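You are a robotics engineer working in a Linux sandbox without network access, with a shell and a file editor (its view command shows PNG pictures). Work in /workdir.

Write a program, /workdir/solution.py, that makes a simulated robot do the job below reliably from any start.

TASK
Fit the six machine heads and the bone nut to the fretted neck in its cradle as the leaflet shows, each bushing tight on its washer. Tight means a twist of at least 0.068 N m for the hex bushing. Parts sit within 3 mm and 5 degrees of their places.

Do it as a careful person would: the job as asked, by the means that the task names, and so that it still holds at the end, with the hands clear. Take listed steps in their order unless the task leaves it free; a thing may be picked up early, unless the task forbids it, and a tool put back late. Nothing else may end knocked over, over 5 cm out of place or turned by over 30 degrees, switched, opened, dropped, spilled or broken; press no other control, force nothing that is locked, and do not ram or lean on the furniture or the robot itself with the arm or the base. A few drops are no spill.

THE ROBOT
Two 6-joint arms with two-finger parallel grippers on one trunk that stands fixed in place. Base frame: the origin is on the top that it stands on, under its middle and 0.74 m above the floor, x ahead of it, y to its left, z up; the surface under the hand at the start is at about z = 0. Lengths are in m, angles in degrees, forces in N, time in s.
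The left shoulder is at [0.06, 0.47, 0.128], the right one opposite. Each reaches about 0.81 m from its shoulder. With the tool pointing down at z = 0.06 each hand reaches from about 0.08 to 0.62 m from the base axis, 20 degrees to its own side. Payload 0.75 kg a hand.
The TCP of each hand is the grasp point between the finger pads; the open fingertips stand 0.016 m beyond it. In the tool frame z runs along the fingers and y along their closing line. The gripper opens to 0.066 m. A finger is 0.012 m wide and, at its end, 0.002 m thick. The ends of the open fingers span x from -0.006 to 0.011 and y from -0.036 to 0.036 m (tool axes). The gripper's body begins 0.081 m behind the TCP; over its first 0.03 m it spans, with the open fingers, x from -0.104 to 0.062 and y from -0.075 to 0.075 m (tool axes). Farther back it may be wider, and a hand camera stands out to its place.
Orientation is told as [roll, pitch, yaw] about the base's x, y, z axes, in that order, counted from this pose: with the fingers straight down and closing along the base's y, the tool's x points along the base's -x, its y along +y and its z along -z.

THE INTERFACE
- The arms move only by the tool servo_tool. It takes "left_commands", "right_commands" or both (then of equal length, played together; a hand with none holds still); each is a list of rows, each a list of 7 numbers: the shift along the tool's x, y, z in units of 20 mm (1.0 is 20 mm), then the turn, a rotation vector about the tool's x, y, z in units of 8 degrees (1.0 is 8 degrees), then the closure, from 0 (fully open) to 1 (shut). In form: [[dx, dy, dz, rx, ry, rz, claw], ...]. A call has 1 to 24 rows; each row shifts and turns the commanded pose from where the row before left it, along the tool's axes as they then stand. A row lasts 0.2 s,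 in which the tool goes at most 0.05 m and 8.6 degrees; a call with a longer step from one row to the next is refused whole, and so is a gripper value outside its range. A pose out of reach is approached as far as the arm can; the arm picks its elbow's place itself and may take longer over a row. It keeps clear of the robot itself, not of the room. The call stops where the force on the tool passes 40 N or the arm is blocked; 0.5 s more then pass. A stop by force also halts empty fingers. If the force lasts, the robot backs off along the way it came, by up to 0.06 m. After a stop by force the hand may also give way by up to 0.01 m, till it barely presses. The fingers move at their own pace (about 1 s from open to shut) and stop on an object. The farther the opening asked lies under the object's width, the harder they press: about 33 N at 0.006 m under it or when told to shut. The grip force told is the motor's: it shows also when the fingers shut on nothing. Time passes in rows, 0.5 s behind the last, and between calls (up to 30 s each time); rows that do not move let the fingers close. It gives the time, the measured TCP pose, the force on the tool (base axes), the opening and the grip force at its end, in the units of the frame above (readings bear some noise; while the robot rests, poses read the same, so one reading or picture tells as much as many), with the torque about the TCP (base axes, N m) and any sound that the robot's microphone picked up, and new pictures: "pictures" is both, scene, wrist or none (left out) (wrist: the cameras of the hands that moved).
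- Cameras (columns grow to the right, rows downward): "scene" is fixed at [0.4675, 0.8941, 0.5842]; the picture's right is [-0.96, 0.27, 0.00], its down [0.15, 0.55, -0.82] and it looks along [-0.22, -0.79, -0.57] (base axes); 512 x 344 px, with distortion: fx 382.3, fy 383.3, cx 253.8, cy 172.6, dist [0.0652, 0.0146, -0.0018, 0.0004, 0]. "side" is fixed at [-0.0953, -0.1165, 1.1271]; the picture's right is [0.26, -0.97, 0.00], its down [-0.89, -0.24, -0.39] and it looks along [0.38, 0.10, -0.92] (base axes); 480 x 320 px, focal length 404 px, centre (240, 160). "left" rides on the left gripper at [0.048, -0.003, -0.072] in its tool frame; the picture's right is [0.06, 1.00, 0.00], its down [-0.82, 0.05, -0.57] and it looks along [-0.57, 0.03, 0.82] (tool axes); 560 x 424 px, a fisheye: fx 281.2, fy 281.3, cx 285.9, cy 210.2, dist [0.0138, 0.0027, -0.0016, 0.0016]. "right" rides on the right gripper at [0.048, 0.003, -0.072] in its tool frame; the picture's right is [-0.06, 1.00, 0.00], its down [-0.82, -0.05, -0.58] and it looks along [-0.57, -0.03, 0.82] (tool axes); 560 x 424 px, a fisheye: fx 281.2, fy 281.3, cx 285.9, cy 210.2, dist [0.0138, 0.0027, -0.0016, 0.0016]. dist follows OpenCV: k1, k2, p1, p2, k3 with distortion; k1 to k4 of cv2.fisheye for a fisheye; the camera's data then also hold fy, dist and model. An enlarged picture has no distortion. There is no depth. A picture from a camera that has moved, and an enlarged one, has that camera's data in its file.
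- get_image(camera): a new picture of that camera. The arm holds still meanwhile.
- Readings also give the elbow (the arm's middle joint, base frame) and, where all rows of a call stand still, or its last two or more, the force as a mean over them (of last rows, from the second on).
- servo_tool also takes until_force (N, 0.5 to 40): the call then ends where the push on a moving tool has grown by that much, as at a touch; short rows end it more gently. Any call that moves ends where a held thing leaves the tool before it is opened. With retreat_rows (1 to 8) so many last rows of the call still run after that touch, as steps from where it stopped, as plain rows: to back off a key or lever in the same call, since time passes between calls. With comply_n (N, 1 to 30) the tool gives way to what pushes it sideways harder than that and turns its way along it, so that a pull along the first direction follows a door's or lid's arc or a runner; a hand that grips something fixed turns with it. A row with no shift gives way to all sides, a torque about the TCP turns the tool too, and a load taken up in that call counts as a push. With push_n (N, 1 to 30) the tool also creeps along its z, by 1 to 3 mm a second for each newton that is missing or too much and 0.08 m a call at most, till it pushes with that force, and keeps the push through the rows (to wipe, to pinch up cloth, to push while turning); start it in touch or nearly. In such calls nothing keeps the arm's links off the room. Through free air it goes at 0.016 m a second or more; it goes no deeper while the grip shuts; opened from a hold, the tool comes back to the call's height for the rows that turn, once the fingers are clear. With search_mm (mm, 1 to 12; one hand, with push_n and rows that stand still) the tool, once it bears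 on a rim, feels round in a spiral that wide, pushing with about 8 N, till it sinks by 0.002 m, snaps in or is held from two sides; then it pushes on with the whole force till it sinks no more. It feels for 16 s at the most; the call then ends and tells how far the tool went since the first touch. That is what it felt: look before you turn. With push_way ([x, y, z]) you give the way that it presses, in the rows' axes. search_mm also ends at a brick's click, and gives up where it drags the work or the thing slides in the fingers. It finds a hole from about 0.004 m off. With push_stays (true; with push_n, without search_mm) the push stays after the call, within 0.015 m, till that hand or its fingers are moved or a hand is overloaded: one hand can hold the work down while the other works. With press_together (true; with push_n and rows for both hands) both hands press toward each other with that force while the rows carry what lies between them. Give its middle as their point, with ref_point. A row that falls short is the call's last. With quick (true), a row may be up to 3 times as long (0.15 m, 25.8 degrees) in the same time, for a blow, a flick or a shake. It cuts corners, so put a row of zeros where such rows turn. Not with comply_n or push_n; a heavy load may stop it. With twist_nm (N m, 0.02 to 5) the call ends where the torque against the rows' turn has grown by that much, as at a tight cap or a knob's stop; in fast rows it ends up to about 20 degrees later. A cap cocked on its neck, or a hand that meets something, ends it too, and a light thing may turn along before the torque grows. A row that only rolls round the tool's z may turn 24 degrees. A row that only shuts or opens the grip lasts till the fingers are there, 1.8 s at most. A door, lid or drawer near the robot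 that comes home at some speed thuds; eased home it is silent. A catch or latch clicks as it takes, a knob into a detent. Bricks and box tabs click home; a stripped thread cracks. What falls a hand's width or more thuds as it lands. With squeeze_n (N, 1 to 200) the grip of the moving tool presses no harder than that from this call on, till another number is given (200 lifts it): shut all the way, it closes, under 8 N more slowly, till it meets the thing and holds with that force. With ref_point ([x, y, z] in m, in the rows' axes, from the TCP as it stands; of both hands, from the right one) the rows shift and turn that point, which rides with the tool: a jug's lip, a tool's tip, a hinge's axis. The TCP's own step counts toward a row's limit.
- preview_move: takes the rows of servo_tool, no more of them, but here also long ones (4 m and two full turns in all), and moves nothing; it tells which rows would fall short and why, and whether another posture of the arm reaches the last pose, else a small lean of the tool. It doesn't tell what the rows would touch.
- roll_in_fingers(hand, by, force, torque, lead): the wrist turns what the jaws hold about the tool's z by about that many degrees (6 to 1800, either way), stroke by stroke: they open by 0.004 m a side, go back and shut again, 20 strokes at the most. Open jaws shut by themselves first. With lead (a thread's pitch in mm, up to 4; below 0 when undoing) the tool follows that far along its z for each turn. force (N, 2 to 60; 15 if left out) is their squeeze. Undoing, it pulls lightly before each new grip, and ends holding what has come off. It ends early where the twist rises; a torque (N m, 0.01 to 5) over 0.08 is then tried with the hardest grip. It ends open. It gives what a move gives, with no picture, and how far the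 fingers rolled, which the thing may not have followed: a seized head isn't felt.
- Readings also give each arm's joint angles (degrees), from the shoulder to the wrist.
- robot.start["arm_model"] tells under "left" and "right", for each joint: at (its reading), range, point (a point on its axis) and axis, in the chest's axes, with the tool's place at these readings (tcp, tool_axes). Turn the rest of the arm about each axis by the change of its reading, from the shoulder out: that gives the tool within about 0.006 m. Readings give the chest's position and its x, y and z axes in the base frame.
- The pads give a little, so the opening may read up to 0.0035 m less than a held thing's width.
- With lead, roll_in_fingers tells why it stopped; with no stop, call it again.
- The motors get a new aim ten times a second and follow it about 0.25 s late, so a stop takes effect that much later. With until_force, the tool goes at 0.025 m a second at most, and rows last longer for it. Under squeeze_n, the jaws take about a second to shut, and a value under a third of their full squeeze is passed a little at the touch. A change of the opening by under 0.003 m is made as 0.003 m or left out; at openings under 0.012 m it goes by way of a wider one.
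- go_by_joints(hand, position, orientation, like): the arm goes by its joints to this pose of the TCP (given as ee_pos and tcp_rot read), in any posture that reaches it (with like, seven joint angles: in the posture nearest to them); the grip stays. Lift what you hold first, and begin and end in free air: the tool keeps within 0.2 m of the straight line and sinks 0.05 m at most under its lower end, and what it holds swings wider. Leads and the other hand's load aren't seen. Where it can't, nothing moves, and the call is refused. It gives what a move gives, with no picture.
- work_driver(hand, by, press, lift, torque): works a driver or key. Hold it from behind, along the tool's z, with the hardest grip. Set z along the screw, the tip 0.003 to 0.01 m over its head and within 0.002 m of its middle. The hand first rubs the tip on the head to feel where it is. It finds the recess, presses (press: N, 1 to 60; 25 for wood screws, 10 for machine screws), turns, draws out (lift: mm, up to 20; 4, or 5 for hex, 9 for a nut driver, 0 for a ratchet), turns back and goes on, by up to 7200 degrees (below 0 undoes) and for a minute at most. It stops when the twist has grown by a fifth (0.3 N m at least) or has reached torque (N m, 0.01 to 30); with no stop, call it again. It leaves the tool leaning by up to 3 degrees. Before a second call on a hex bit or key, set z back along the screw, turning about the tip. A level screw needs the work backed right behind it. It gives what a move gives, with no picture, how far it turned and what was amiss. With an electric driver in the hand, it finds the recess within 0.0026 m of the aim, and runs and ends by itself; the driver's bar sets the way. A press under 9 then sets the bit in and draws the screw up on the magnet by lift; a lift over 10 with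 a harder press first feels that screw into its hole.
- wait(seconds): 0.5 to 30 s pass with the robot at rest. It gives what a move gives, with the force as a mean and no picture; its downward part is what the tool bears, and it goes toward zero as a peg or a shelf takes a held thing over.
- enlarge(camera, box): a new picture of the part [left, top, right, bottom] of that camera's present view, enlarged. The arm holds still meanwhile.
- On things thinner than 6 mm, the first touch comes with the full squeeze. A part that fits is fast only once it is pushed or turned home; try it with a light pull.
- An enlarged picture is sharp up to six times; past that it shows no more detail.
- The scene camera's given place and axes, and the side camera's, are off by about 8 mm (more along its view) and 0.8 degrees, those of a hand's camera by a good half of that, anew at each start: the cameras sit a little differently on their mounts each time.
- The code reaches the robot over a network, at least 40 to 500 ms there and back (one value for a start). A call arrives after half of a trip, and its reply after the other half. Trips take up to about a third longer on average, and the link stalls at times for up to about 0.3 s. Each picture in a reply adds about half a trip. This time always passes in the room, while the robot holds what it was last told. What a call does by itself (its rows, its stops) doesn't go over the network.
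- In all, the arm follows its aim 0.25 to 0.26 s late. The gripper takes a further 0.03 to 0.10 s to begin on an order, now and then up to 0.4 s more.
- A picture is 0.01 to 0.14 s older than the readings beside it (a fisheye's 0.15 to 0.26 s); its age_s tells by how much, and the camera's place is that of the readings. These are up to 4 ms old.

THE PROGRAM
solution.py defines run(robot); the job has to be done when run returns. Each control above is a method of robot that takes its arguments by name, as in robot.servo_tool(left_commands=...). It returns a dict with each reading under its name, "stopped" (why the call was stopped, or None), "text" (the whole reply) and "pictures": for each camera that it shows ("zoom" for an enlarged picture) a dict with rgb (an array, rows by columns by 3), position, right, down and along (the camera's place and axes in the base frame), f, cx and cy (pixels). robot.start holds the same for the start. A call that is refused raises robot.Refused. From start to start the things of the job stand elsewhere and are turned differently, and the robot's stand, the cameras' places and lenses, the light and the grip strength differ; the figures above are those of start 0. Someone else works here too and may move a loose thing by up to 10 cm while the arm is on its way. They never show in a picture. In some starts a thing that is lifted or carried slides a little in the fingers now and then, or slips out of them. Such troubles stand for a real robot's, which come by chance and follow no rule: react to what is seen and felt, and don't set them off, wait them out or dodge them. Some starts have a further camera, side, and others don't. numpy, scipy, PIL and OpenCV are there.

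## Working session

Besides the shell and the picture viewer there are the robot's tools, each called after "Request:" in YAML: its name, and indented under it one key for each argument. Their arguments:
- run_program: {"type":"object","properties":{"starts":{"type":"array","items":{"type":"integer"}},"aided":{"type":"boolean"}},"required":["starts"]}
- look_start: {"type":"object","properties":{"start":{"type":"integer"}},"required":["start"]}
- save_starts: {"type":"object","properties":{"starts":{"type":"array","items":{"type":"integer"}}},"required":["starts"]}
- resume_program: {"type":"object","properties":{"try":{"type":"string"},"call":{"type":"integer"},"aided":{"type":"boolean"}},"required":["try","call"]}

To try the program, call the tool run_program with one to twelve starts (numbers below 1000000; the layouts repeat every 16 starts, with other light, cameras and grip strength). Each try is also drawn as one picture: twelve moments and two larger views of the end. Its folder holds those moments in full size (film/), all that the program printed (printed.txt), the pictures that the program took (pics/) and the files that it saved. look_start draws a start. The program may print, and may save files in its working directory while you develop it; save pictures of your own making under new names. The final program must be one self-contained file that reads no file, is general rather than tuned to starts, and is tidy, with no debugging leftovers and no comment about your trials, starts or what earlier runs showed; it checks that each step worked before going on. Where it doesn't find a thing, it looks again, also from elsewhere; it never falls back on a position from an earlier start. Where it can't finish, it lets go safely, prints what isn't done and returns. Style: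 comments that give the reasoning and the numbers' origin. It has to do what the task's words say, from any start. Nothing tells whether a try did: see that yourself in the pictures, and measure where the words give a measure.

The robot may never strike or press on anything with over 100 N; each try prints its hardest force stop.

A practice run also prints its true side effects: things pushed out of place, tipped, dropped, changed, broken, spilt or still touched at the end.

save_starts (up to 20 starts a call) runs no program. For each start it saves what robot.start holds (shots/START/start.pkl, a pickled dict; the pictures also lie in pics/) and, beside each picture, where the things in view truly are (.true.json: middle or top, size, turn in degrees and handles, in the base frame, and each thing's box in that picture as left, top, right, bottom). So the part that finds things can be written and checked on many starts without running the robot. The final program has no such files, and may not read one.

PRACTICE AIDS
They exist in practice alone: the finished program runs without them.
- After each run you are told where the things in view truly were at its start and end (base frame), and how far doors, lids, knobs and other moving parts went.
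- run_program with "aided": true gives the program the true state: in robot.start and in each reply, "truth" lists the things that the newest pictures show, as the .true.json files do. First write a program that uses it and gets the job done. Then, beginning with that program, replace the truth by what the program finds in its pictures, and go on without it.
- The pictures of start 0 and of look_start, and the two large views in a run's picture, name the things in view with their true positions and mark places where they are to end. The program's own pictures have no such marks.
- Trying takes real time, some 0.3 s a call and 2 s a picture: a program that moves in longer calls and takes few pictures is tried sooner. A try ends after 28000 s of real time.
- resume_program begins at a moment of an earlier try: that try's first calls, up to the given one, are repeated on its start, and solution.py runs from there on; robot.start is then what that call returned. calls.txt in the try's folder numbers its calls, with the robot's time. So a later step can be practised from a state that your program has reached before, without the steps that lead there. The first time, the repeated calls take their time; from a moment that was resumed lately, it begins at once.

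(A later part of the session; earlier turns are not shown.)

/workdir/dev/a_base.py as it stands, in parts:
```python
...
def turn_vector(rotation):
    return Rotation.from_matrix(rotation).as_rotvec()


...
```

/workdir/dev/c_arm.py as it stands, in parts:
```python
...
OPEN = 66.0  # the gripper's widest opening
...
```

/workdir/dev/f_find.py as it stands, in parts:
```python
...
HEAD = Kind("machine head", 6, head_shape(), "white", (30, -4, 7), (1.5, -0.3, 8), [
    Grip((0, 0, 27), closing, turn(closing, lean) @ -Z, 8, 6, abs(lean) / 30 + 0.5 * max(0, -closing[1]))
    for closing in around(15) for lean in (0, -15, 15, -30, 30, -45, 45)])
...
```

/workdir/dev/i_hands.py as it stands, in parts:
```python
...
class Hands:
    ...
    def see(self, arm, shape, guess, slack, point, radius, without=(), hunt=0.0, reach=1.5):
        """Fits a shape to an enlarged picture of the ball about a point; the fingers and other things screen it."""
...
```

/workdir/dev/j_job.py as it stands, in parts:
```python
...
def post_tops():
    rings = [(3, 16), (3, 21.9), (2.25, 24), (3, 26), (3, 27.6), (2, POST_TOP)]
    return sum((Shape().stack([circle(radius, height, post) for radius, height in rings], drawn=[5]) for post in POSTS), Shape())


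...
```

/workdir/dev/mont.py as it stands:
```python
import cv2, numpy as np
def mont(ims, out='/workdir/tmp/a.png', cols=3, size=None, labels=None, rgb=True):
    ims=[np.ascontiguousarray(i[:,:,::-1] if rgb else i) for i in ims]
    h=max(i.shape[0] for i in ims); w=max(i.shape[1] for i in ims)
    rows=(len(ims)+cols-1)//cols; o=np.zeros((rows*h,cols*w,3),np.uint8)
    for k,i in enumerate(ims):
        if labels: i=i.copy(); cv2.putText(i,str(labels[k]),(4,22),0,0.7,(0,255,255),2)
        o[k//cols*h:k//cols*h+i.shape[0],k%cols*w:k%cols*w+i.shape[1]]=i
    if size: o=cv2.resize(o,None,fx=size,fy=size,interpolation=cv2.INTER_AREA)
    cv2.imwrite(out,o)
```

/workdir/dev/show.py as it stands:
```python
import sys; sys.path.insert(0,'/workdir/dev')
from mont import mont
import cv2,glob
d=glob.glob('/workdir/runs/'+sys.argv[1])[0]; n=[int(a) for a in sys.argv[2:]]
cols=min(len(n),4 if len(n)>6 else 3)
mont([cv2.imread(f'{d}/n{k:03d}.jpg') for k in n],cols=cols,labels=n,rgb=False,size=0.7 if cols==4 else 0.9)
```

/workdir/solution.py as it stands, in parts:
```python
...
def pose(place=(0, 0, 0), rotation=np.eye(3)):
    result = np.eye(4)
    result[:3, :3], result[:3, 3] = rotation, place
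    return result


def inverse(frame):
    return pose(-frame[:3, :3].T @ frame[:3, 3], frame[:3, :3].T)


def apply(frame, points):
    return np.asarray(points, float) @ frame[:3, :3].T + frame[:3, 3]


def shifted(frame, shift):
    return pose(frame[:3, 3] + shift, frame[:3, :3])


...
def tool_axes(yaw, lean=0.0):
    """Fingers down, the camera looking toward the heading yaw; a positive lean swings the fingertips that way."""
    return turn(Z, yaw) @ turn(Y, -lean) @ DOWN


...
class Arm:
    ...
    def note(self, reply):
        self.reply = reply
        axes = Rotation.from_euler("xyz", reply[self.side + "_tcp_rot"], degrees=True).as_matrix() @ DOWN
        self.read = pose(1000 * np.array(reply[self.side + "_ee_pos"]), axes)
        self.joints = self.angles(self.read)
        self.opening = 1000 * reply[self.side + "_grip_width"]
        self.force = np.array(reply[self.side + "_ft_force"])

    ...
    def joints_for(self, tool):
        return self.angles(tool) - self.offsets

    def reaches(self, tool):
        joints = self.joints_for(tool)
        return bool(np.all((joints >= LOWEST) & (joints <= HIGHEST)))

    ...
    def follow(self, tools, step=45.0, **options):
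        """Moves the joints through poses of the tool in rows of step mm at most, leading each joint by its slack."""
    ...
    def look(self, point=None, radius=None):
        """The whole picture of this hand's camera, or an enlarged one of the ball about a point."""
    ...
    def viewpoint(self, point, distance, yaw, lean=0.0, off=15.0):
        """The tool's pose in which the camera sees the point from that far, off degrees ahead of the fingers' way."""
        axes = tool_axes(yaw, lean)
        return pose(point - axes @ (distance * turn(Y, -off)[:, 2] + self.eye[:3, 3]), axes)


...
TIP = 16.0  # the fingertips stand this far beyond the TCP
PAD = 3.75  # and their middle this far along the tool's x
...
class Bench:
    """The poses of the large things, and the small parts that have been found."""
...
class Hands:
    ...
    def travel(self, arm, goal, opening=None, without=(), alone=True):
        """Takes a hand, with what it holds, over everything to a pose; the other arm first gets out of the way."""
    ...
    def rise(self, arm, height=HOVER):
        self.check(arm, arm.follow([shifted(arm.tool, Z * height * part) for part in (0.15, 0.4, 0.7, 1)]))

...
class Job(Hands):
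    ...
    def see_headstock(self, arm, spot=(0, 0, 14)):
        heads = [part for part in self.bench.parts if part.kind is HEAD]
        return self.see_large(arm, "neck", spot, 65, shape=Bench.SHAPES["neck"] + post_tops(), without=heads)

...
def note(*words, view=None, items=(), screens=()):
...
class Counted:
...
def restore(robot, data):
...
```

```bash
cd /workdir; ls runs/013_start10 | grep -v '^n[0-9]' ; sed -n '/CHECKPOINT heads/,$p' runs/013_start10/log.txt | cut -c1-260; echo; sed -n '/CHECKPOINT heads/,$p' runs/013_start13/log.txt | cut -c1-260
```

```text
calls.txt
cp_heads.pkl
cp_neck.pkl
cp_survey.pkl
film
film.png
log.txt
pics
printed.txt
solution.py
views.pkl
[292 432] CHECKPOINT heads
[292 432] neck costs [2.01 2.01 1.81 1.81  inf  inf]
[295 441] see 0.90 477 moved [ 0.63 -1.43  0.02] [-0.12  0.2  -0.01] sd [0.04 0.07 0.17] #80
[296 441] see 0.97 326 moved [0.62 0.57 1.55] [-0.15 -0.01  0.15] sd [0.22 0.18 0.37] #81
[297 441] see 0.68 144 moved [0.6  2.21 1.43] [0.23 0.22 0.21] sd [0.38 0.12 0.76] #82
[308 455] descend [0.41 1.78 8.06] [-0.62  0.84  4.93] [-0.34 -0.7   1.43] -> [-0.55 -0.31 -1.19] 0.43
[309 457] gripped 47.20 33.10
[311 458] see 0.97 330 moved [ 0.49 -1.15 -1.33] [ 0.05 -0.    0.03] sd [0.23 0.19 0.37] #83
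[311 458] neck off [113.64 -24.09 -16.52] [-0.3  0.5 -0.2] [  0.4   0.8 -11.4]
[313 461] see 0.98 424 moved [ 0.17 -0.72 -0.01] [ 0.05  0.01 -0.05] sd [0.22 0.18 0.27] #84
[313 461] neck off [115.71 -26.36  34.75] [-1.04  0.44 -0.4 ] [  0.9   1.1 -10.6]
[315 464] see 0.98 415 moved [ 0.09  0.   -0.46] [-0.12 -0.11 -0.1 ] sd [0.06 0.12 0.21] #85
[315 464] neck off [ 3.02  0.33 48.88] [-0.13 -0.52 -0.33] [ 7.3  8.2 -4.5]
[317 466] see 0.98 401 moved [-0.15  0.05 -0.5 ] [-0.05 -0.04  0.11] sd [0.06 0.12 0.22] #86
[317 466] neck off [ 0.62  0.09 46.  ] [ 0.22 -0.84  0.13] [ 0.4  0.6 -2. ]
[319 468] see 0.98 376 moved [-0.07  0.33 -0.09] [ 0.05 -0.12 -0.01] sd [0.06 0.12 0.23] #87
[319 468] neck off [-0.35 -0.08 40.22] [ 0.26 -0.94  0.35] [-0.3  1.  -1.6]
[321 469] see 0.97 367 moved [ 0.66 -0.32 -0.58] [ 0.03  0.18 -0.11] sd [0.06 0.13 0.24] #88
[321 469] neck off [ 0.68 -0.57 35.27] [ 0.19 -0.55  0.16] [ 0.  -0.2 -2.6]
[325 473] see 0.97 362 moved [-0.37  0.5   0.26] [ 0.02 -0.02 -0.1 ] sd [0.06 0.12 0.24] #89
[325 473] neck off [-1.25  0.45 31.62] [ 0.09 -0.17  0.37] [-2.1 -3.3 -3.3]
[329 477] see 0.97 339 moved [-0.38 -0.14  0.47] [ 0.1  -0.08  0.19] sd [0.06 0.13 0.25] #90
[329 477] neck off [-0.29  0.44 26.87] [-0.19 -0.05  0.26] [-3.8 -3.9 -4.8]
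[333 481] see 0.97 323 moved [ 0.15  0.03 -1.02] [-0.16 -0.01  0.02] sd [0.06 0.12 0.26] #91
[333 481] neck off [-0.47 -0.03 17.13] [-0.96  0.44  0.28] [-3.6 -4.9 -5.2]
[335 483] see 0.96 317 moved [-0.24 -0.06  0.74] [ 0.21 -0.06 -0.  ] sd [0.06 0.12 0.26] #92
[335 483] neck off [-0.61 -0.25 11.61] [-1.25  0.67  0.27] [-3.5 -5.1 -4.7]
[337 484] see 0.96 307 moved [-0.16  0.06  0.18] [ 0.06  0.41 -0.01] sd [0.06 0.12 0.28] #93
[337 484] neck off [-0.61 -0.04  6.09] [-1.59  1.39  0.26] [-5.4 -6.5 -6.1]
[342 490] sink [-0.91  0.31  5.46] [-0.49  0.62  1.6 ] [-0.36  0.71  0.78] [-0.29  0.48 -1.17] [-0.32  0.4  -3.48] [-5.  -5.4 -4.6]
[343 490] see 0.97 263 moved [0.64 0.31 7.93] [ 1.84 -0.03 -0.14] sd [0.07 0.13 0.29] #94
[343 490] neck off [0.36 1.13 4.76] [-0.36  2.03  0.34] [-5.  -5.4 -4.6]
[346 495] see 0.79 340 moved [1.68 0.74 3.42] [ 0.58 -0.16 -0.13] sd [0.05 0.08 0.17] #95
[346 495] SEATED neck [1.72 0.85 3.43] [ 0.57 -0.17 -0.13]
[346 495] CHECKPOINT neck

[326 363] CHECKPOINT heads
[326 363] neck costs [1.01 1.01 1.81 1.81  inf  inf]
[329 370] see 0.93 494 moved [ 1.03 -0.95 -0.8 ] [-0.33  0.09  0.08] sd [0.04 0.07 0.17] #85
[330 370] see 0.99 390 moved [ 1.25 -0.64  1.01] [-0.16 -0.19  0.1 ] sd [0.27 0.35 0.4 ] #86
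[331 370] see 0.84 145 moved [-2.73  2.42  1.52] [ 0.22  0.07 -0.33] sd [0.36 0.05 0.64] #87
[337 376] descend [-1.65  3.5   7.47] [-1.11 -0.26  3.51] [-0.81  0.03  0.85] -> [-0.51  0.02 -0.33] 2.01
[338 378] gripped 46.90 24.70
[340 379] see 0.99 437 moved [ 1.56 -0.84 -0.55] [ 0.14  0.14 -0.12] sd [0.27 0.35 0.37] #88
[340 379] neck off [ 139.1  -100.98  -12.12] [ 0.66  1.35 -0.92] [  1.1   0.5 -11.1]
[342 381] see 0.98 510 moved [ 0.53 -0.16  0.75] [ 0.12  0.   -0.18] sd [0.45 0.74 0.49] #89
[342 381] neck off [ 138.83 -101.01   41.81] [ 0.73  1.11 -1.18] [  1.8   1.2 -10.4]
[344 384] see 0.98 411 moved [1.93 0.76 2.44] [ 0.   -0.36 -0.27] sd [0.07 0.12 0.21] #90
[344 384] neck off [ 7.43  4.74 55.77] [ 0.51 -0.74 -1.05] [ 5.3  6.7 -5.1]
[346 385] see 0.99 408 moved [-1.68  1.34  0.1 ] [-0.01  0.12  0.21] sd [0.06 0.12 0.22] #91
[346 385] neck off [-0.57  1.52 47.79] [ 0.66  0.08 -0.16] [-0.7  1.  -1.5]
[348 386] see 0.98 372 moved [-0.52 -0.31 -0.05] [0.06 0.   0.09] sd [0.06 0.13 0.23] #92
[348 386] neck off [-0.58 -0.36 42.24] [ 0.7  -0.05 -0.15] [ 0.1  1.3 -1.3]
[350 387] see 0.98 367 moved [ 0.27 -0.05  0.22] [ 0.1  -0.07  0.  ] sd [0.06 0.13 0.24] #93
[350 387] neck off [ 0.53 -1.1  37.2 ] [ 0.67 -0.13 -0.3 ] [ 0.6 -0.4 -2.3]
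[355 391] see 0.98 349 moved [ 0.71 -0.31 -1.1 ] [-0.07  0.01 -0.1 ] sd [0.06 0.13 0.25] #94
[355 391] neck off [-0.23 -0.04 29.3 ] [-0.    0.19 -0.11] [ 4.5  4.8 -5.5]
[358 392] see 0.97 335 moved [0.05 0.19 0.68] [ 0.11 -0.05  0.04] sd [0.06 0.13 0.25] #95
[358 392] neck off [ 0.88  0.55 28.2 ] [ 0.11  0.13 -0.09] [-3.  -3.5 -3.7]
[361 395] see 0.97 318 moved [ 0.33 -0.14  0.08] [ 0.04  0.03 -0.07] sd [0.06 0.13 0.26] #96
[361 395] neck off [ 0.9  -0.06 16.47] [-0.87  0.69 -0.19] [-3.2 -5.1 -5.8]
[363 396] see 0.97 313 moved [0.32 0.45 2.87] [ 0.35 -0.5   0.1 ] sd [0.06 0.12 0.26] #97
[363 396] neck off [ 0.52  0.66 14.13] [-0.81  0.89 -0.22] [-4.4 -4.4 -5.6]
[366 398] see 0.97 296 moved [-0.13 -0.19 -0.78] [ 0.11  0.39 -0.16] sd [0.06 0.13 0.3 ] #98
[366 398] neck off [-0.2  -0.43  5.33] [-1.3   1.67 -0.21] [-4.4 -5.2 -5.8]
[371 402] sink [0.15 0.36 2.38] [0.25 0.46 2.38] [-0.37  0.44 -1.38] [-0.99  0.39 -2.3 ] [-0.2  -0.03 -2.2 ] [-2.2 -0.6 -3.2]
[372 402] see 0.97 256 moved [1.86 0.5  6.66] [ 1.74 -0.23 -0.31] sd [0.07 0.13 0.3 ] #99
[372 402] neck off [1.77 0.86 4.75] [-0.05  1.94 -0.44] [-2.2 -0.6 -3.2]
[375 405] see 0.94 331 moved [ 2.05 -1.01 -2.24] [ 0.09 -0.43  0.11] sd [0.05 0.09 0.17] #100
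[375 405] SEATED neck [ 2.16 -0.97 -2.24] [ 0.09 -0.43  0.11]
[375 405] CHECKPOINT neck
```

```bash
cd /workdir; sed -n '/CHECKPOINT survey/,/CHECKPOINT heads/p' runs/013_start13/log.txt | cut -c1-330 | head -90
```

```text
[76 119] CHECKPOINT survey
[76 119] plan machine head [356.64 227.18  -0.75] cost 0.00 direct 0.00 left grip 84
[78 124] see 0.88 365 moved [-2.16  0.67 -0.  ] [-0.03  0.1   0.05] sd [0.06 0.03 0.15] #44
[80 126] STOPPED servo_tool stopped in row 3 (left hand): the force on the tool passed its limit at 42 N (the readings are from after the stop); the commanded pose is now the measured one
[80 126] MISHAP a move was stopped: stopped in row 3 (left hand): the force on the tool passed its limit at 42 N (the readings are from after the stop); the commanded pose is now the measured one
[80 126] plan machine head [354.43 227.84  -0.76] cost 0.00 direct 0.00 left grip 84
[82 128] see 0.87 348 moved [ 0.61 -0.43  0.13] [ 0.01  0.04 -0.14] sd [0.06 0.02 0.16] #45
[88 133] descend [-0.16 -0.17  5.45] [-0.16 -0.17  5.45] [0.29 0.58 1.68] -> [0.6  0.01 0.18] 0.38
[89 134] gripped 4.20 25.20
[92 140] see 0.92 289 moved [ 0.08 -0.22 -0.59] [0.23 0.2  0.01] sd [0.03 0.07 0.16] #46
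[92 140] in hand [0.15 0.52 0.82] [ 0.08 -0.39  0.21]
[93 140] see 0.95 388 moved [ 0.05 -0.09 -0.44] [-0.31  0.31  0.04] sd [0.05 0.04 0.11] #47
[97 144] descend [-0.91  1.28 -0.86] [-0.04 -0.51  0.11] -> [-0.33  0.03  0.2 ] 0.53
[101 147] sink [-0.7   0.33  6.8 ] [0.38 0.73 7.1 ] [0.85 0.74 7.1 ] [ 0.64 -0.38  6.99] [-3.9  6.1  0.2]
[103 148] see 0.92 292 moved [ 0.   -0.    0.01] [-0.03  0.02  0.03] sd [0.03 0.07 0.15] #48
[103 148] in hand [0.15 0.52 0.81] [ 0.06 -0.36  0.24]
[104 148] see 0.95 388 moved [ 0.3   0.11 -0.59] [-0.34  0.28  0.03] sd [0.05 0.04 0.12] #49
[112 156] descend [-1.08  2.23  8.03] [-0.21 -0.26  8.1 ] [-0.5  -0.86  3.33] -> [-0.03  0.11 -0.43] 0.25
[116 159] sink [ 1.1  -0.98  6.26] [ 1.54 -0.69  6.06] [ 1.43 -0.69  5.96] [ 1.33 -0.79  5.86] [ 1.2 -1.   7.9]
[118 160] see 0.92 292 moved [ 0.02  0.1  -0.01] [ 0.31 -0.36 -0.25] sd [0.03 0.07 0.15] #50
[118 160] in hand [0.28 0.66 0.75] [ 0.42 -0.67 -0.02]
[119 160] see 0.95 385 moved [ 0.27  0.1  -0.54] [-0.46  0.3   0.07] sd [0.05 0.04 0.12] #51
[125 166] descend [-2.32  1.71  3.46] [-1.32  2.35  3.56] [-0.12  0.11  5.83] -> [ 0.26 -0.27 -0.22] 0.22
[129 169] sink [ 0.16 -0.13  3.51] [ 0.2  -0.17  1.12] [ 0.2  -0.27  0.52] [ 0.26 -0.36  0.42] [-2.7  4.4  5.8]
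[132 172] see 0.89 350 moved [ 0.24 -0.18  1.81] [ 0.07 -0.43 -0.02] sd [0.02 0.06 0.15] #52
[133 172] see 0.96 386 moved [ 0.24  0.1  -0.73] [-0.37  0.19  0.09] sd [0.05 0.04 0.12] #53
[133 172] SEATED head [-0.4   0.17  2.19] [ 0.01  0.32 -0.04]
[133 172] plan machine head [462.74  94.39  -0.31] cost 0.00 direct 0.00 left grip 14
[135 176] see 0.87 337 moved [-0.69  0.12  0.09] [0.06 0.19 0.03] sd [0.06 0.02 0.17] #54
[145 184] descend [-5.6  -2.67  2.7 ] [-0.96 -0.53  4.87] [ 0.48 -1.48  4.75] -> [-0.73  0.41 -0.49] 0.50
[146 185] gripped 4.20 25.10
[149 189] see 0.96 190 moved [-0.17  0.51 -0.17] [-0.03  0.04 -0.06] sd [0.06 0.09 0.26] #55
[149 189] in hand [-0.29  0.21 -0.33] [ 0.06  0.11 -0.53]
[150 189] see 0.93 384 moved [-0.12  0.08 -0.53] [0.03 0.06 0.2 ] sd [0.05 0.04 0.1 ] #56
[161 199] descend [3.54 2.5  4.08] [1.76 1.6  4.38] [ 0.93 -1.47  4.55] -> [-0.98 -0.11 -0.2 ] 0.61
[165 202] sink [-0.09  0.09  5.5 ] [0.34 0.49 3.92] [0.56 0.18 1.13] [0.56 0.08 1.03] [-2.6  4.1  3.3]
[168 204] see 0.94 243 moved [0.42 0.06 1.94] [-0.34 -0.24 -0.34] sd [0.05 0.07 0.21] #57
[169 204] see 0.94 420 moved [-0.03  0.04 -0.74] [-0.29 -0.09  0.05] sd [0.05 0.04 0.1 ] #58
[169 204] SEATED head [0.52 0.12 1.82] [-0.02 -0.1  -0.18]
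[169 204] plan machine head [283.2  389.85  -0.61] cost 0.01 direct 0.01 left grip 28
[171 209] see 0.94 304 moved [-4.04  1.2  -1.26] [ 0.28  0.13 -0.6 ] sd [0.04 0.06 0.17] #59
[175 213] descend [ 2.08 -0.36  9.01] [0.46 0.42 4.55] [-0.09 -0.53  2.87] -> [-0.3   0.19 -0.07] 0.81
[176 214] gripped 4.20 24.90
[180 224] see 0.91 200 moved [ 0.2  -0.18  0.8 ] [-0.2   0.27 -0.42] sd [0.08 0.05 0.23] #60
[180 224] in hand [ 0.22 -0.25 -0.83] [ 0.02 -0.13  0.29]
[181 224] see 0.91 459 moved [-0.44 -0.06 -0.28] [0.08 0.01 0.12] sd [0.04 0.04 0.08] #61
[188 230] descend [0.26 1.42 2.16] [0.51 1.3  2.17] -> [ 0.04  0.31 -1.04] 0.52
[191 233] sink [-0.26  0.44  4.25] [-0.22  0.5   2.14] [-0.02  0.2   0.54] [-3.6  7.8  1.2]
[194 235] see 0.92 283 moved [0.07 0.41 2.17] [-0.34  0.1  -0.3 ] sd [0.07 0.04 0.17] #62
[195 235] see 0.90 444 moved [-0.5   0.04 -0.52] [0.1  0.1  0.14] sd [0.04 0.05 0.09] #63
[195 235] SEATED head [-0.09 -0.14  2.36] [ 0.36 -0.01 -0.31]
[195 235] plan machine head [385.76 428.81  -0.88] cost 0.00 direct 0.00 left grip 28
[198 246] see 0.92 280 moved [-3.44  0.41 -0.3 ] [ 0.1   0.01 -0.1 ] sd [0.06 0.06 0.18] #64
[207 254] descend [ 1.97 -0.43  7.91] [ 0.22 -0.03  5.42] [-0.86 -0.42  2.31] -> [0.25 0.1  0.01] 0.62
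[208 255] gripped 4.20 24.90
[211 261] see 0.94 203 moved [-0.5   0.47  0.91] [-0.07  0.07  0.31] sd [0.08 0.05 0.23] #65
[211 261] in hand [ 0.67 -0.57 -0.91] [ 0.11 -0.58  0.49]
[212 261] see 0.93 371 moved [-0.29  0.43 -0.43] [-0.24 -0.09  0.01] sd [0.04 0.05 0.09] #66
[216 266] descend [1.11 2.04 0.06] -> [0.02 0.06 0.44] 0.30
[220 269] sink [ 0.12 -0.14  7.14] [ 0.69 -1.98  6.91] [ 0.17 -1.21  6.34] [ 0.16 -0.91  5.94] [-2.9  3.9  1.3]
[222 270] see 0.93 200 moved [ 0.02 -0.03 -0.06] [ 0.02  0.07 -0.03] sd [0.08 0.05 0.24] #67
[222 270] in hand [ 0.67 -0.56 -0.86] [ 0.09 -0.65  0.46]
[223 270] see 0.94 368 moved [-0.31  0.37 -0.64] [-0.24 -0.1   0.11] sd [0.04 0.05 0.09] #68
[233 279] descend [2.63 1.46 6.06] [-0.33  1.5   2.58] [-0.39 -1.18  5.75] -> [ 0.14  0.3  -1.12] 0.55
[236 281] sink [-0.87  0.45  4.6 ] [-0.63  0.11  1.62] [-0.13 -0.19  1.12] [-4.9  9.3  0.7]
[239 284] see 0.91 303 moved [-0.29 -0.13  1.83] [ 0.16 -0.03  0.06] sd [0.06 0.04 0.16] #69
[240 284] see 0.94 366 moved [-0.56  0.57 -0.53] [-0.15 -0.1   0.06] sd [0.04 0.05 0.09] #70
[240 284] SEATED head [-0.02 -0.29  1.72] [ 0.07 -0.03  0.11]
[240 284] plan machine head [170.69 351.64  -0.87] cost 0.80 direct 0.80 left grip 58
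[242 288] see 0.95 209 moved [-2.89  1.62 -0.57] [ 0.06 -0.2  -0.28] sd [0.06 0.04 0.28] #71
[247 292] descend [-0.71 -0.4   6.31] [-0.78 -0.06  3.99] [-0.75  1.25  2.85] -> [ 0.47 -0.31 -0.08] 0.24
[248 293] gripped 4.20 24.90
[251 299] see 0.95 134 moved [0.55 0.24 0.99] [-0.02  0.07 -0.11] sd [0.05 0.08 0.4 ] #72
[251 299] in hand [ 1.07  0.5  -1.06] [ 0.14 -0.08 -0.25]
[252 299] see 0.94 300 moved [-0.64 -0.03  1.08] [0.11 0.84 0.06] sd [0.06 0.07 0.18] #73
[262 308] descend [-2.63 -0.08  2.62] [-1.09 -0.89  2.6 ] -> [-0.27 -0.86  0.5 ] 1.00
[266 311] sink [0.82 0.36 4.41] [0.46 0.62 1.23] [ 0.48  0.03 -0.86] [ 0.61 -0.13 -0.84] [-3.7 11.1  5.3]
[269 313] see 0.93 208 moved [ 0.35  0.11 -0.03] [-0.48 -0.64  0.71] sd [0.04 0.04 0.26] #74
[270 313] see 0.95 319 moved [-0.78  0.3   0.04] [-0.03  0.64 -0.01] sd [0.06 0.06 0.16] #75
[270 313] SEATED head [-0.66  0.24  1.35] [0.35 0.44 0.77]
[270 313] plan machine head [600.7  338.17  -1.22] cost 0.00 direct 0.00 left grip 14
[272 317] see 0.90 327 moved [ 1.37 -0.9   0.84] [ 0.22  2.1  -0.01] sd [0.05 0.05 0.16] #76
[275 320] descend [0.16 0.09 3.74] [0.16 0.09 3.74] [0.35 0.08 2.04] -> [ 0.22 -0.02 -0.47] 0.80
[276 322] gripped 4.20 24.70
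[279 327] see 0.96 199 moved [ 0.17 -0.37 -0.4 ] [ 1.2   0.94 -0.72] sd [0.05 0.08 0.23] #77
[279 327] in hand [-0.11 -0.27 -0.32] [ 0.28 -1.76 -0.18]
[280 327] see 0.88 255 moved [-0.69  0.42 -0.21] [-0.64 -0.15  0.06] sd [0.06 0.05 0.16] #78
[289 335] descend [4.28 2.91 1.65] -> [ 0.71 -1.    1.23] 0.88
[293 338] sink [ 0.44 -0.91  6.84] [ 0.54 -1.    6.14] [ 0.7  -0.96  5.95] [ 0.7  -0.96  5.95] [-1.7  2.9  8.3]
[295 339] see 0.96 203 moved [-0.03 -0.   -0.07] [-0.37  0.42  0.02] sd [0.06 0.09 0.22] #79
```

```bash
cd /workdir; ls runs/013_start10/film runs/013_start10/pics | head -30; cat runs/013_start10/printed.txt | head; tail -5 runs/013_start10/calls.txt; python3 dev/show.py 013_start10 80 82 93 94 95
```

```text
runs/013_start10/film:
00_0s.png
01_28s.png
02_53s.png
03_87s.png
04_114s.png
05_145s.png
06_171s.png
07_217s.png
08_271s.png
09_334s.png
10_411s.png
11_495s.png

runs/013_start10/pics:
000_left.json
000_left.png
000_right.json
000_right.png
000_scene.json
000_scene.png
000_side.json
000_side.png
002_zoom.json
002_zoom.png
004_zoom.json
004_zoom.png
008_left.json
008_left.png
011_left.json
342 490.2 s servo_tool
343 490.5 s enlarge
344 493.0 s servo_tool
345 494.6 s servo_tool
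346 495.0 s enlarge
```

View /workdir/tmp/a.png

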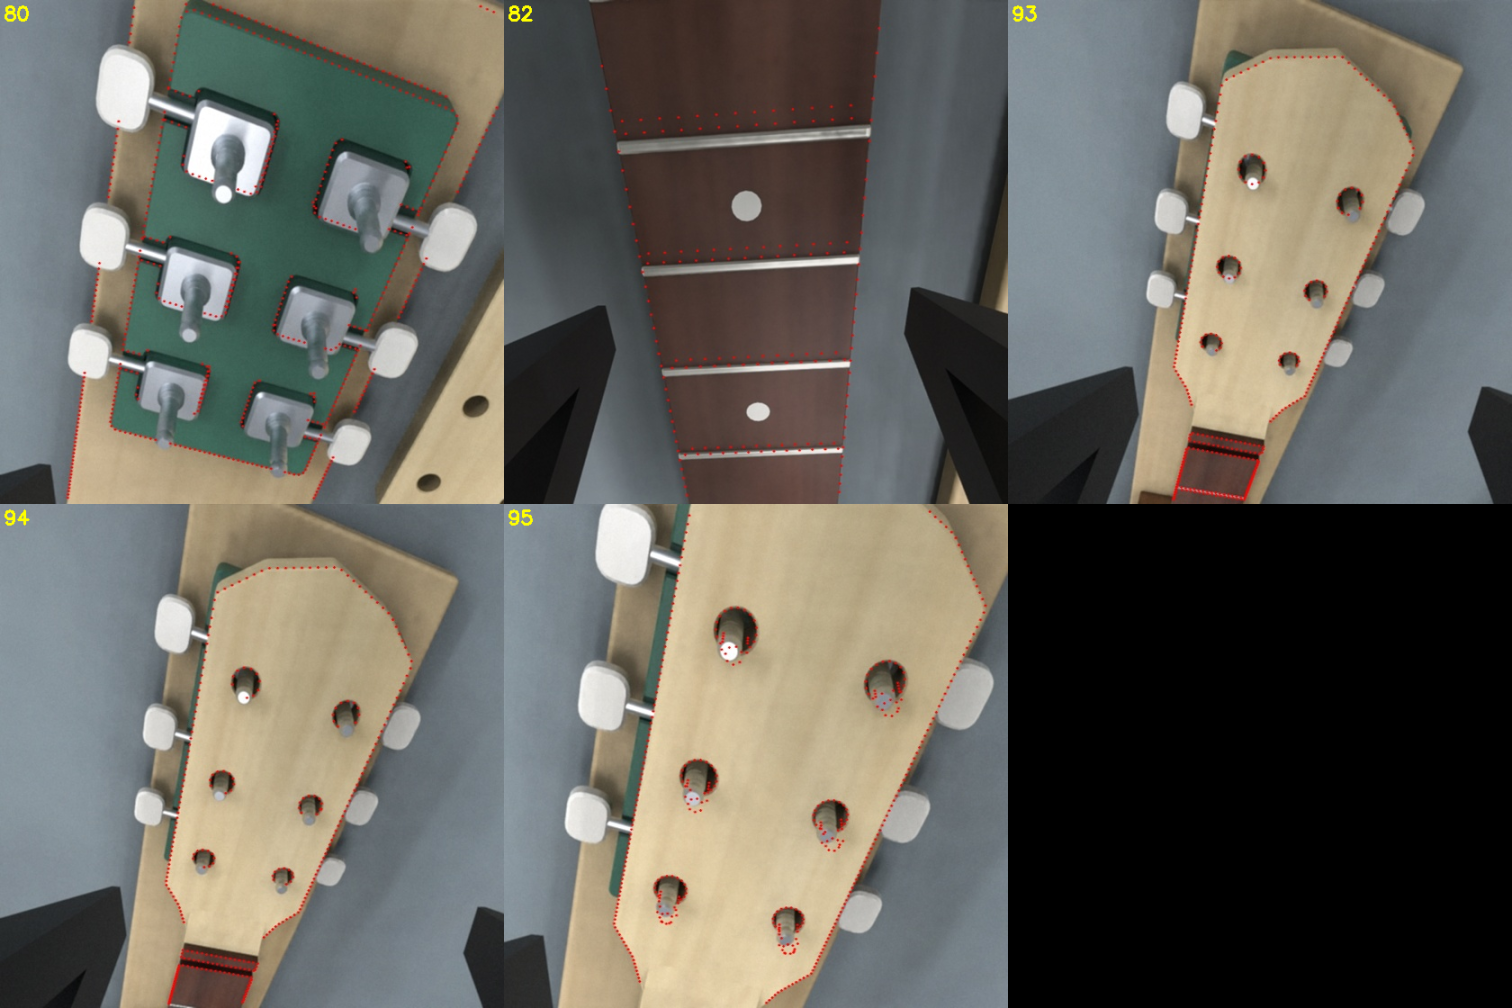

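View /workdir/runs/013_start10/film.png

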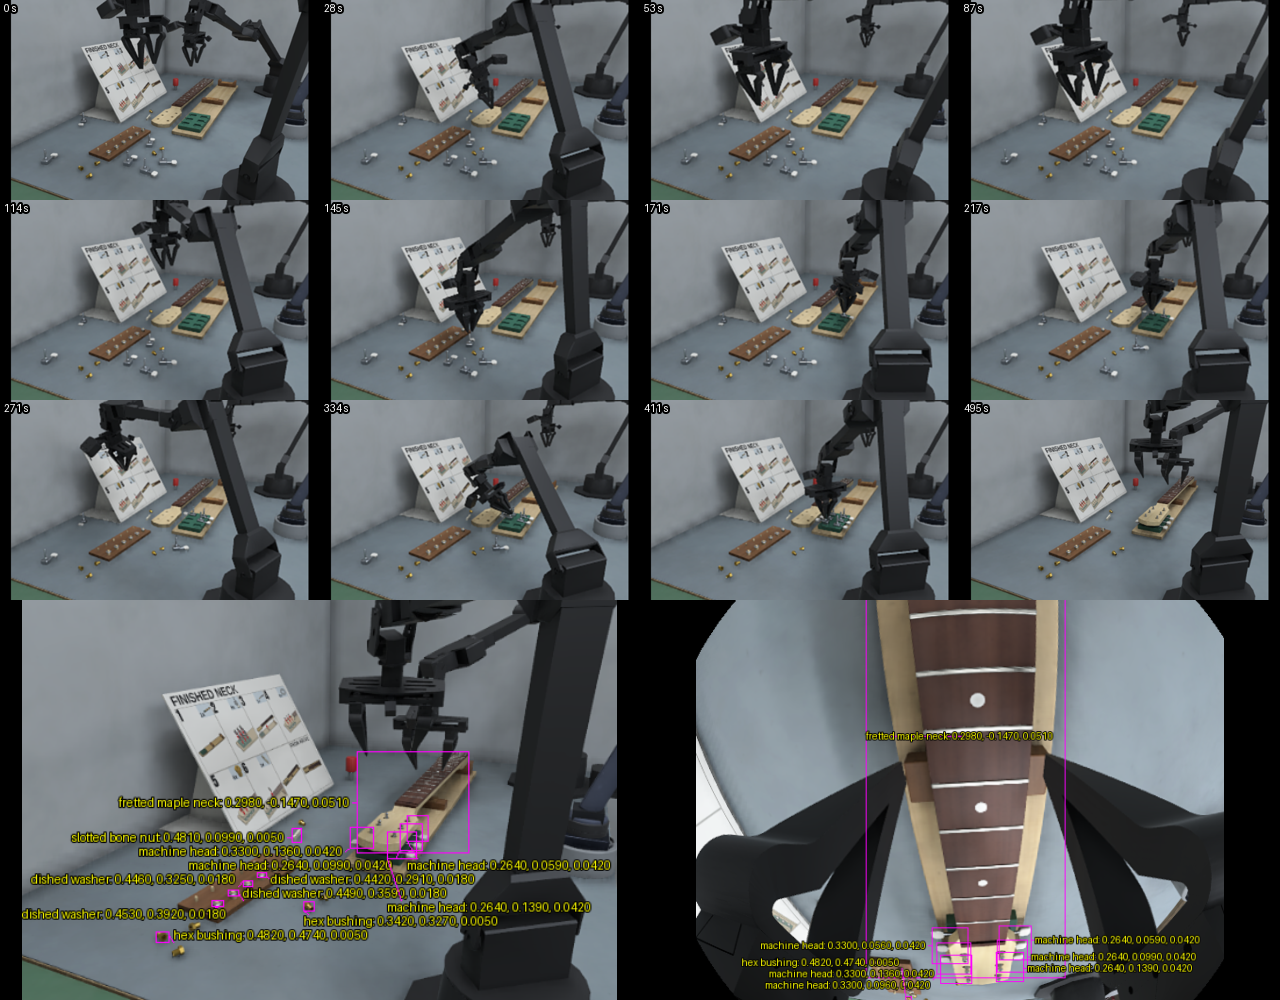

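```bash
cd /workdir; cat > res.sh <<'E'
#!/bin/bash
# res.sh RUN CHECKPOINT exp.py : solution.py with the checkpoint embedded as CP
cd /workdir; python3 -c "
import base64,sys
print('\nimport base64\nCP=base64.b64decode(%r)'%base64.b64encode(open('runs/$1/cp_$2.pkl','rb').read()))" > tmp/_cp.py
cat dev/[a-y]_*.py tmp/_cp.py $3 > solution.py; python3 -c "import ast;ast.parse(open('solution.py').read())"; grep "CHECKPOINT $2" runs/$1/log.txt
E
chmod +x res.sh
cat > tmp/exp7.py <<'E'

def run(robot):
    job=restore(Counted(robot),CP); L,R=job.arms; F=job.bench.frames
    neck=F['neck']; shape=Bench.SHAPES['neck']
    def heel():
        for spot,d,yaw,lean in (((0,-528,15),150,-90,10),((0,-528,15),170,0,30)):
            p=apply(neck,spot); t=R.viewpoint(p,d,yaw,lean,20)
            note('reach',R.reaches(t),R.joints_for(t))
            if R.reaches(t):
                job.travel(R,t,alone=False); note('heel',view=R.look(p,60))
    def side():
        p=apply(neck,(0,0,5)); t=L.viewpoint(p,170,-60,35,25); note('reach',L.reaches(t),L.joints_for(t))
        job.travel(L,t,alone=False); note('side',view=L.look(p,70))
    heel(); side()
    t=neck@pose((0,20,14+TIP+12),tool_axes(-90))
    job.travel(L,shifted(t,Z*20),0,alone=False)
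    job.see_headstock(L)
    L.follow([t])
    for n in (5,10):
        r=job.robot.servo_tool(left_commands=[[0,0,0,0,0,0,1]]*5,push_n=n); L.note(r); note('push',n,apply(inverse(neck)@L.tool,[PAD,0,TIP]),L.force,r['text'][:300])
    L.aim=L.joints.copy()
    job.rise(L,30)
    job.see_headstock(L)
    side(); heel()
E
./res.sh 013_start10 neck tmp/exp7.py
```

```text
[346 495] CHECKPOINT neck
```

Request:
resume_program:
  try: "013_start10"
  call: 346

```text
start 10: the program crashed; ended at 513 s after 9 calls; force stops 0; side effects: none; picture: runs/014_start10/film.png
truly, at the start (base frame, m): fretted maple neck middle [0.413, -0.172, 0.014], turned -90.0 degrees; slotted bone nut middle [0.481, 0.099, 0.005], turned 9.0 degrees; machine head middle [0.382, 0.274, 0.02], turned -160.0 degrees; dished washer middle [0.453, 0.392, 0.018], turned -96.0 degrees; machine head middle [0.384, 0.388, 0.02], turned -175.0 degrees; dished washer middle [0.449, 0.359, 0.018], turned -96.0 degrees; machine head middle [0.289, 0.353, 0.02], turned 115.0 degrees; dished washer middle [0.446, 0.325, 0.018], turned -96.0 degrees; machine head middle [0.314, 0.414, 0.02], turned 88.0 degrees; dished washer middle [0.442, 0.291, 0.018], turned -96.0 degrees; machine head middle [0.59, 0.473, 0.02], turned -166.0 degrees; dished washer middle [0.439, 0.257, 0.018], turned -96.0 degrees; machine head middle [0.673, 0.245, 0.02], turned 29.0 degrees; dished washer middle [0.436, 0.223, 0.018], turned -96.0 degrees; hex bushing middle [0.482, 0.474, 0.005], turned -19.0 degrees; hex bushing middle [0.342, 0.327, 0.005], turned 151.0 degrees
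truly, at the end (base frame, m): fretted maple neck middle [0.298, -0.147, 0.051], turned -90.0 degrees; slotted bone nut middle [0.481, 0.099, 0.005], turned 9.0 degrees; machine head middle [0.264, 0.059, 0.042], turned 90.0 degrees; dished washer middle [0.453, 0.392, 0.018], turned -96.0 degrees; machine head middle [0.33, 0.056, 0.042], turned -91.0 degrees; dished washer middle [0.449, 0.359, 0.018], turned -96.0 degrees; machine head middle [0.33, 0.136, 0.042], turned -90.0 degrees; dished washer middle [0.446, 0.325, 0.018], turned -96.0 degrees; machine head middle [0.264, 0.099, 0.042], turned 90.0 degrees; dished washer middle [0.442, 0.291, 0.018], turned -96.0 degrees; machine head middle [0.264, 0.139, 0.042], turned 90.0 degrees; machine head middle [0.33, 0.096, 0.042], turned -91.0 degrees; dished washer middle [0.436, 0.223, 0.018], turned -96.0 degrees; hex bushing middle [0.482, 0.474, 0.005], turned -19.0 degrees; hex bushing middle [0.342, 0.327, 0.005], turned 151.0 degrees; hex bushing middle [0.334, 0.294, 0.005], turned 29.0 degrees
Traceback (most recent call last):
  File "solution.py", line 1560, in run
    job.see_headstock(L)
    ~~~~~~~~~~~~~~~~~^^^
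  File "solution.py", line 1390, in see_headstock
    return self.see_large(arm, "neck", spot, 65, shape=Bench.SHAPES["neck"] + post_tops(), without=heads)
           ~~~~~~~~~~~~~~^^^^^^^^^^^^^^^^^^^^^^^^^^^^^^^^^^^^^^^^^^^^^^^^^^^^^^^^^^^^^^^^^^^^^^^^^^^^^^^^
  File "solution.py", line 1382, in see_large
    raise Mishap("the %s is not where it was" % name)
<run_path>.Mishap: the neck is not where it was
```

```bash
cd /workdir; cut -c1-250 runs/014_start10/log.txt; python3 dev/show.py 014_start10 1 2 3 4
```

```text
[0 0] reach True [ 18.46 -15.12 128.59  -7.83  71.23 112.89]
[3 502] heel #1
[3 502] reach True [ 22.39 -50.31 153.85 -13.22  50.64  30.33]
[5 506] heel #2
[5 506] reach True [-55.66  -8.18 134.48  -7.99  16.81  13.  ]
[7 509] side #3
[9 512] see 0.59 169 moved [0.46 0.48 1.  ] [-0.28  1.03  0.58] sd [0.12 0.09 0.19] #4
```

View /workdir/tmp/a.png

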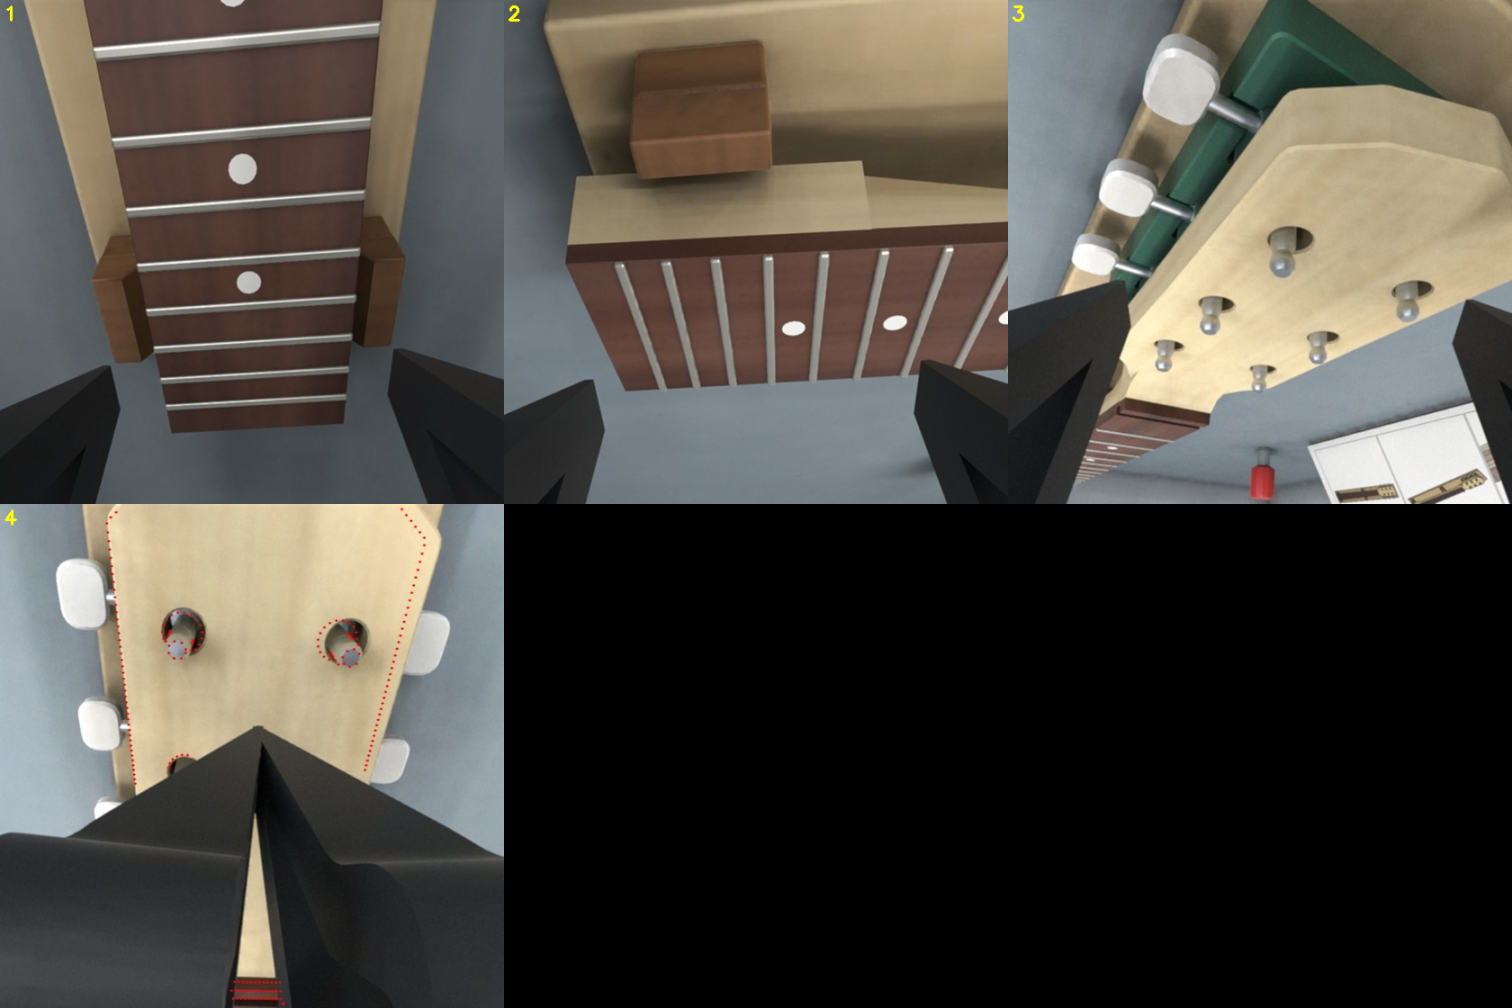

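```bash
cd /workdir; cat > tmp/exp7.py <<'E'

def run(robot):
    job=restore(Counted(robot),CP); L,R=job.arms; F=job.bench.frames
    neck=F['neck']; shape=Bench.SHAPES['neck']
    heads=[p for p in job.bench.parts if p.kind is HEAD]
    def measure(tag):
        p=apply(neck,(0,0,14))
        a=job.see(L,shape,neck,(3,3,5,.7,.7,.7),p,65,['neck','nest',*heads],hunt=8)
        b=job.see(L,post_tops(),neck,(3,3,5,.7,.7,.7),p,65,['neck','nest',*heads],hunt=8)
        off=inverse(b.frame)@a.frame; note(tag,'neck vs posts',off[:3,3],np.degrees(turn_vector(off[:3,:3])))
    def side():
        for yaw,lean in ((-60,35),(-90,0),(0,25)):
            p=apply(neck,(0,0,14)); t=L.viewpoint(p,170,yaw,lean,20); note('reach',L.reaches(t),L.joints_for(t))
            if L.reaches(t): job.travel(L,t,OPEN,alone=False); measure('side')
    side()
    t=neck@pose((0,20,14+TIP+12),tool_axes(-90))
    job.travel(L,shifted(t,Z*20),0,alone=False)
    L.follow([t])
    for n in (4,8,14):
        r=job.robot.servo_tool(left_commands=[[0,0,0,0,0,0,1]]*5,push_n=n); L.note(r); note('push',n,apply(inverse(neck)@L.tool,[PAD,0,TIP]),L.force,r['text'][:500])
    L.aim=L.joints.copy()
    job.rise(L,30)
    side()
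E
./res.sh 013_start10 neck tmp/exp7.py
```

```text
[346 495] CHECKPOINT neck
```

Request:
resume_program:
  try: "013_start10"
  call: 346

```text
start 10: the program ran to its end; ended at 532 s after 24 calls; force stops 0; side effects: none; picture: runs/015_start10/film.png
truly, at the start (base frame, m): fretted maple neck middle [0.413, -0.172, 0.014], turned -90.0 degrees; slotted bone nut middle [0.481, 0.099, 0.005], turned 9.0 degrees; machine head middle [0.382, 0.274, 0.02], turned -160.0 degrees; dished washer middle [0.453, 0.392, 0.018], turned -96.0 degrees; machine head middle [0.384, 0.388, 0.02], turned -175.0 degrees; dished washer middle [0.449, 0.359, 0.018], turned -96.0 degrees; machine head middle [0.289, 0.353, 0.02], turned 115.0 degrees; dished washer middle [0.446, 0.325, 0.018], turned -96.0 degrees; machine head middle [0.314, 0.414, 0.02], turned 88.0 degrees; dished washer middle [0.442, 0.291, 0.018], turned -96.0 degrees; machine head middle [0.59, 0.473, 0.02], turned -166.0 degrees; dished washer middle [0.439, 0.257, 0.018], turned -96.0 degrees; machine head middle [0.673, 0.245, 0.02], turned 29.0 degrees; dished washer middle [0.436, 0.223, 0.018], turned -96.0 degrees; hex bushing middle [0.482, 0.474, 0.005], turned -19.0 degrees; hex bushing middle [0.342, 0.327, 0.005], turned 151.0 degrees
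truly, at the end (base frame, m): fretted maple neck middle [0.297, -0.149, 0.047], turned -90.0 degrees; slotted bone nut middle [0.481, 0.099, 0.005], turned 9.0 degrees; machine head middle [0.264, 0.059, 0.042], turned 89.0 degrees; dished washer middle [0.453, 0.392, 0.018], turned -96.0 degrees; machine head middle [0.33, 0.055, 0.042], turned -89.0 degrees; dished washer middle [0.449, 0.359, 0.018], turned -96.0 degrees; machine head middle [0.33, 0.135, 0.042], turned -90.0 degrees; dished washer middle [0.446, 0.325, 0.018], turned -96.0 degrees; machine head middle [0.264, 0.099, 0.042], turned 89.0 degrees; dished washer middle [0.442, 0.291, 0.018], turned -96.0 degrees; machine head middle [0.264, 0.139, 0.042], turned 90.0 degrees; dished washer middle [0.439, 0.257, 0.018], turned -96.0 degrees; machine head middle [0.33, 0.096, 0.042], turned -89.0 degrees; dished washer middle [0.436, 0.223, 0.018], turned -96.0 degrees; hex bushing middle [0.482, 0.474, 0.005], turned -19.0 degrees; hex bushing middle [0.342, 0.327, 0.005], turned 151.0 degrees
```

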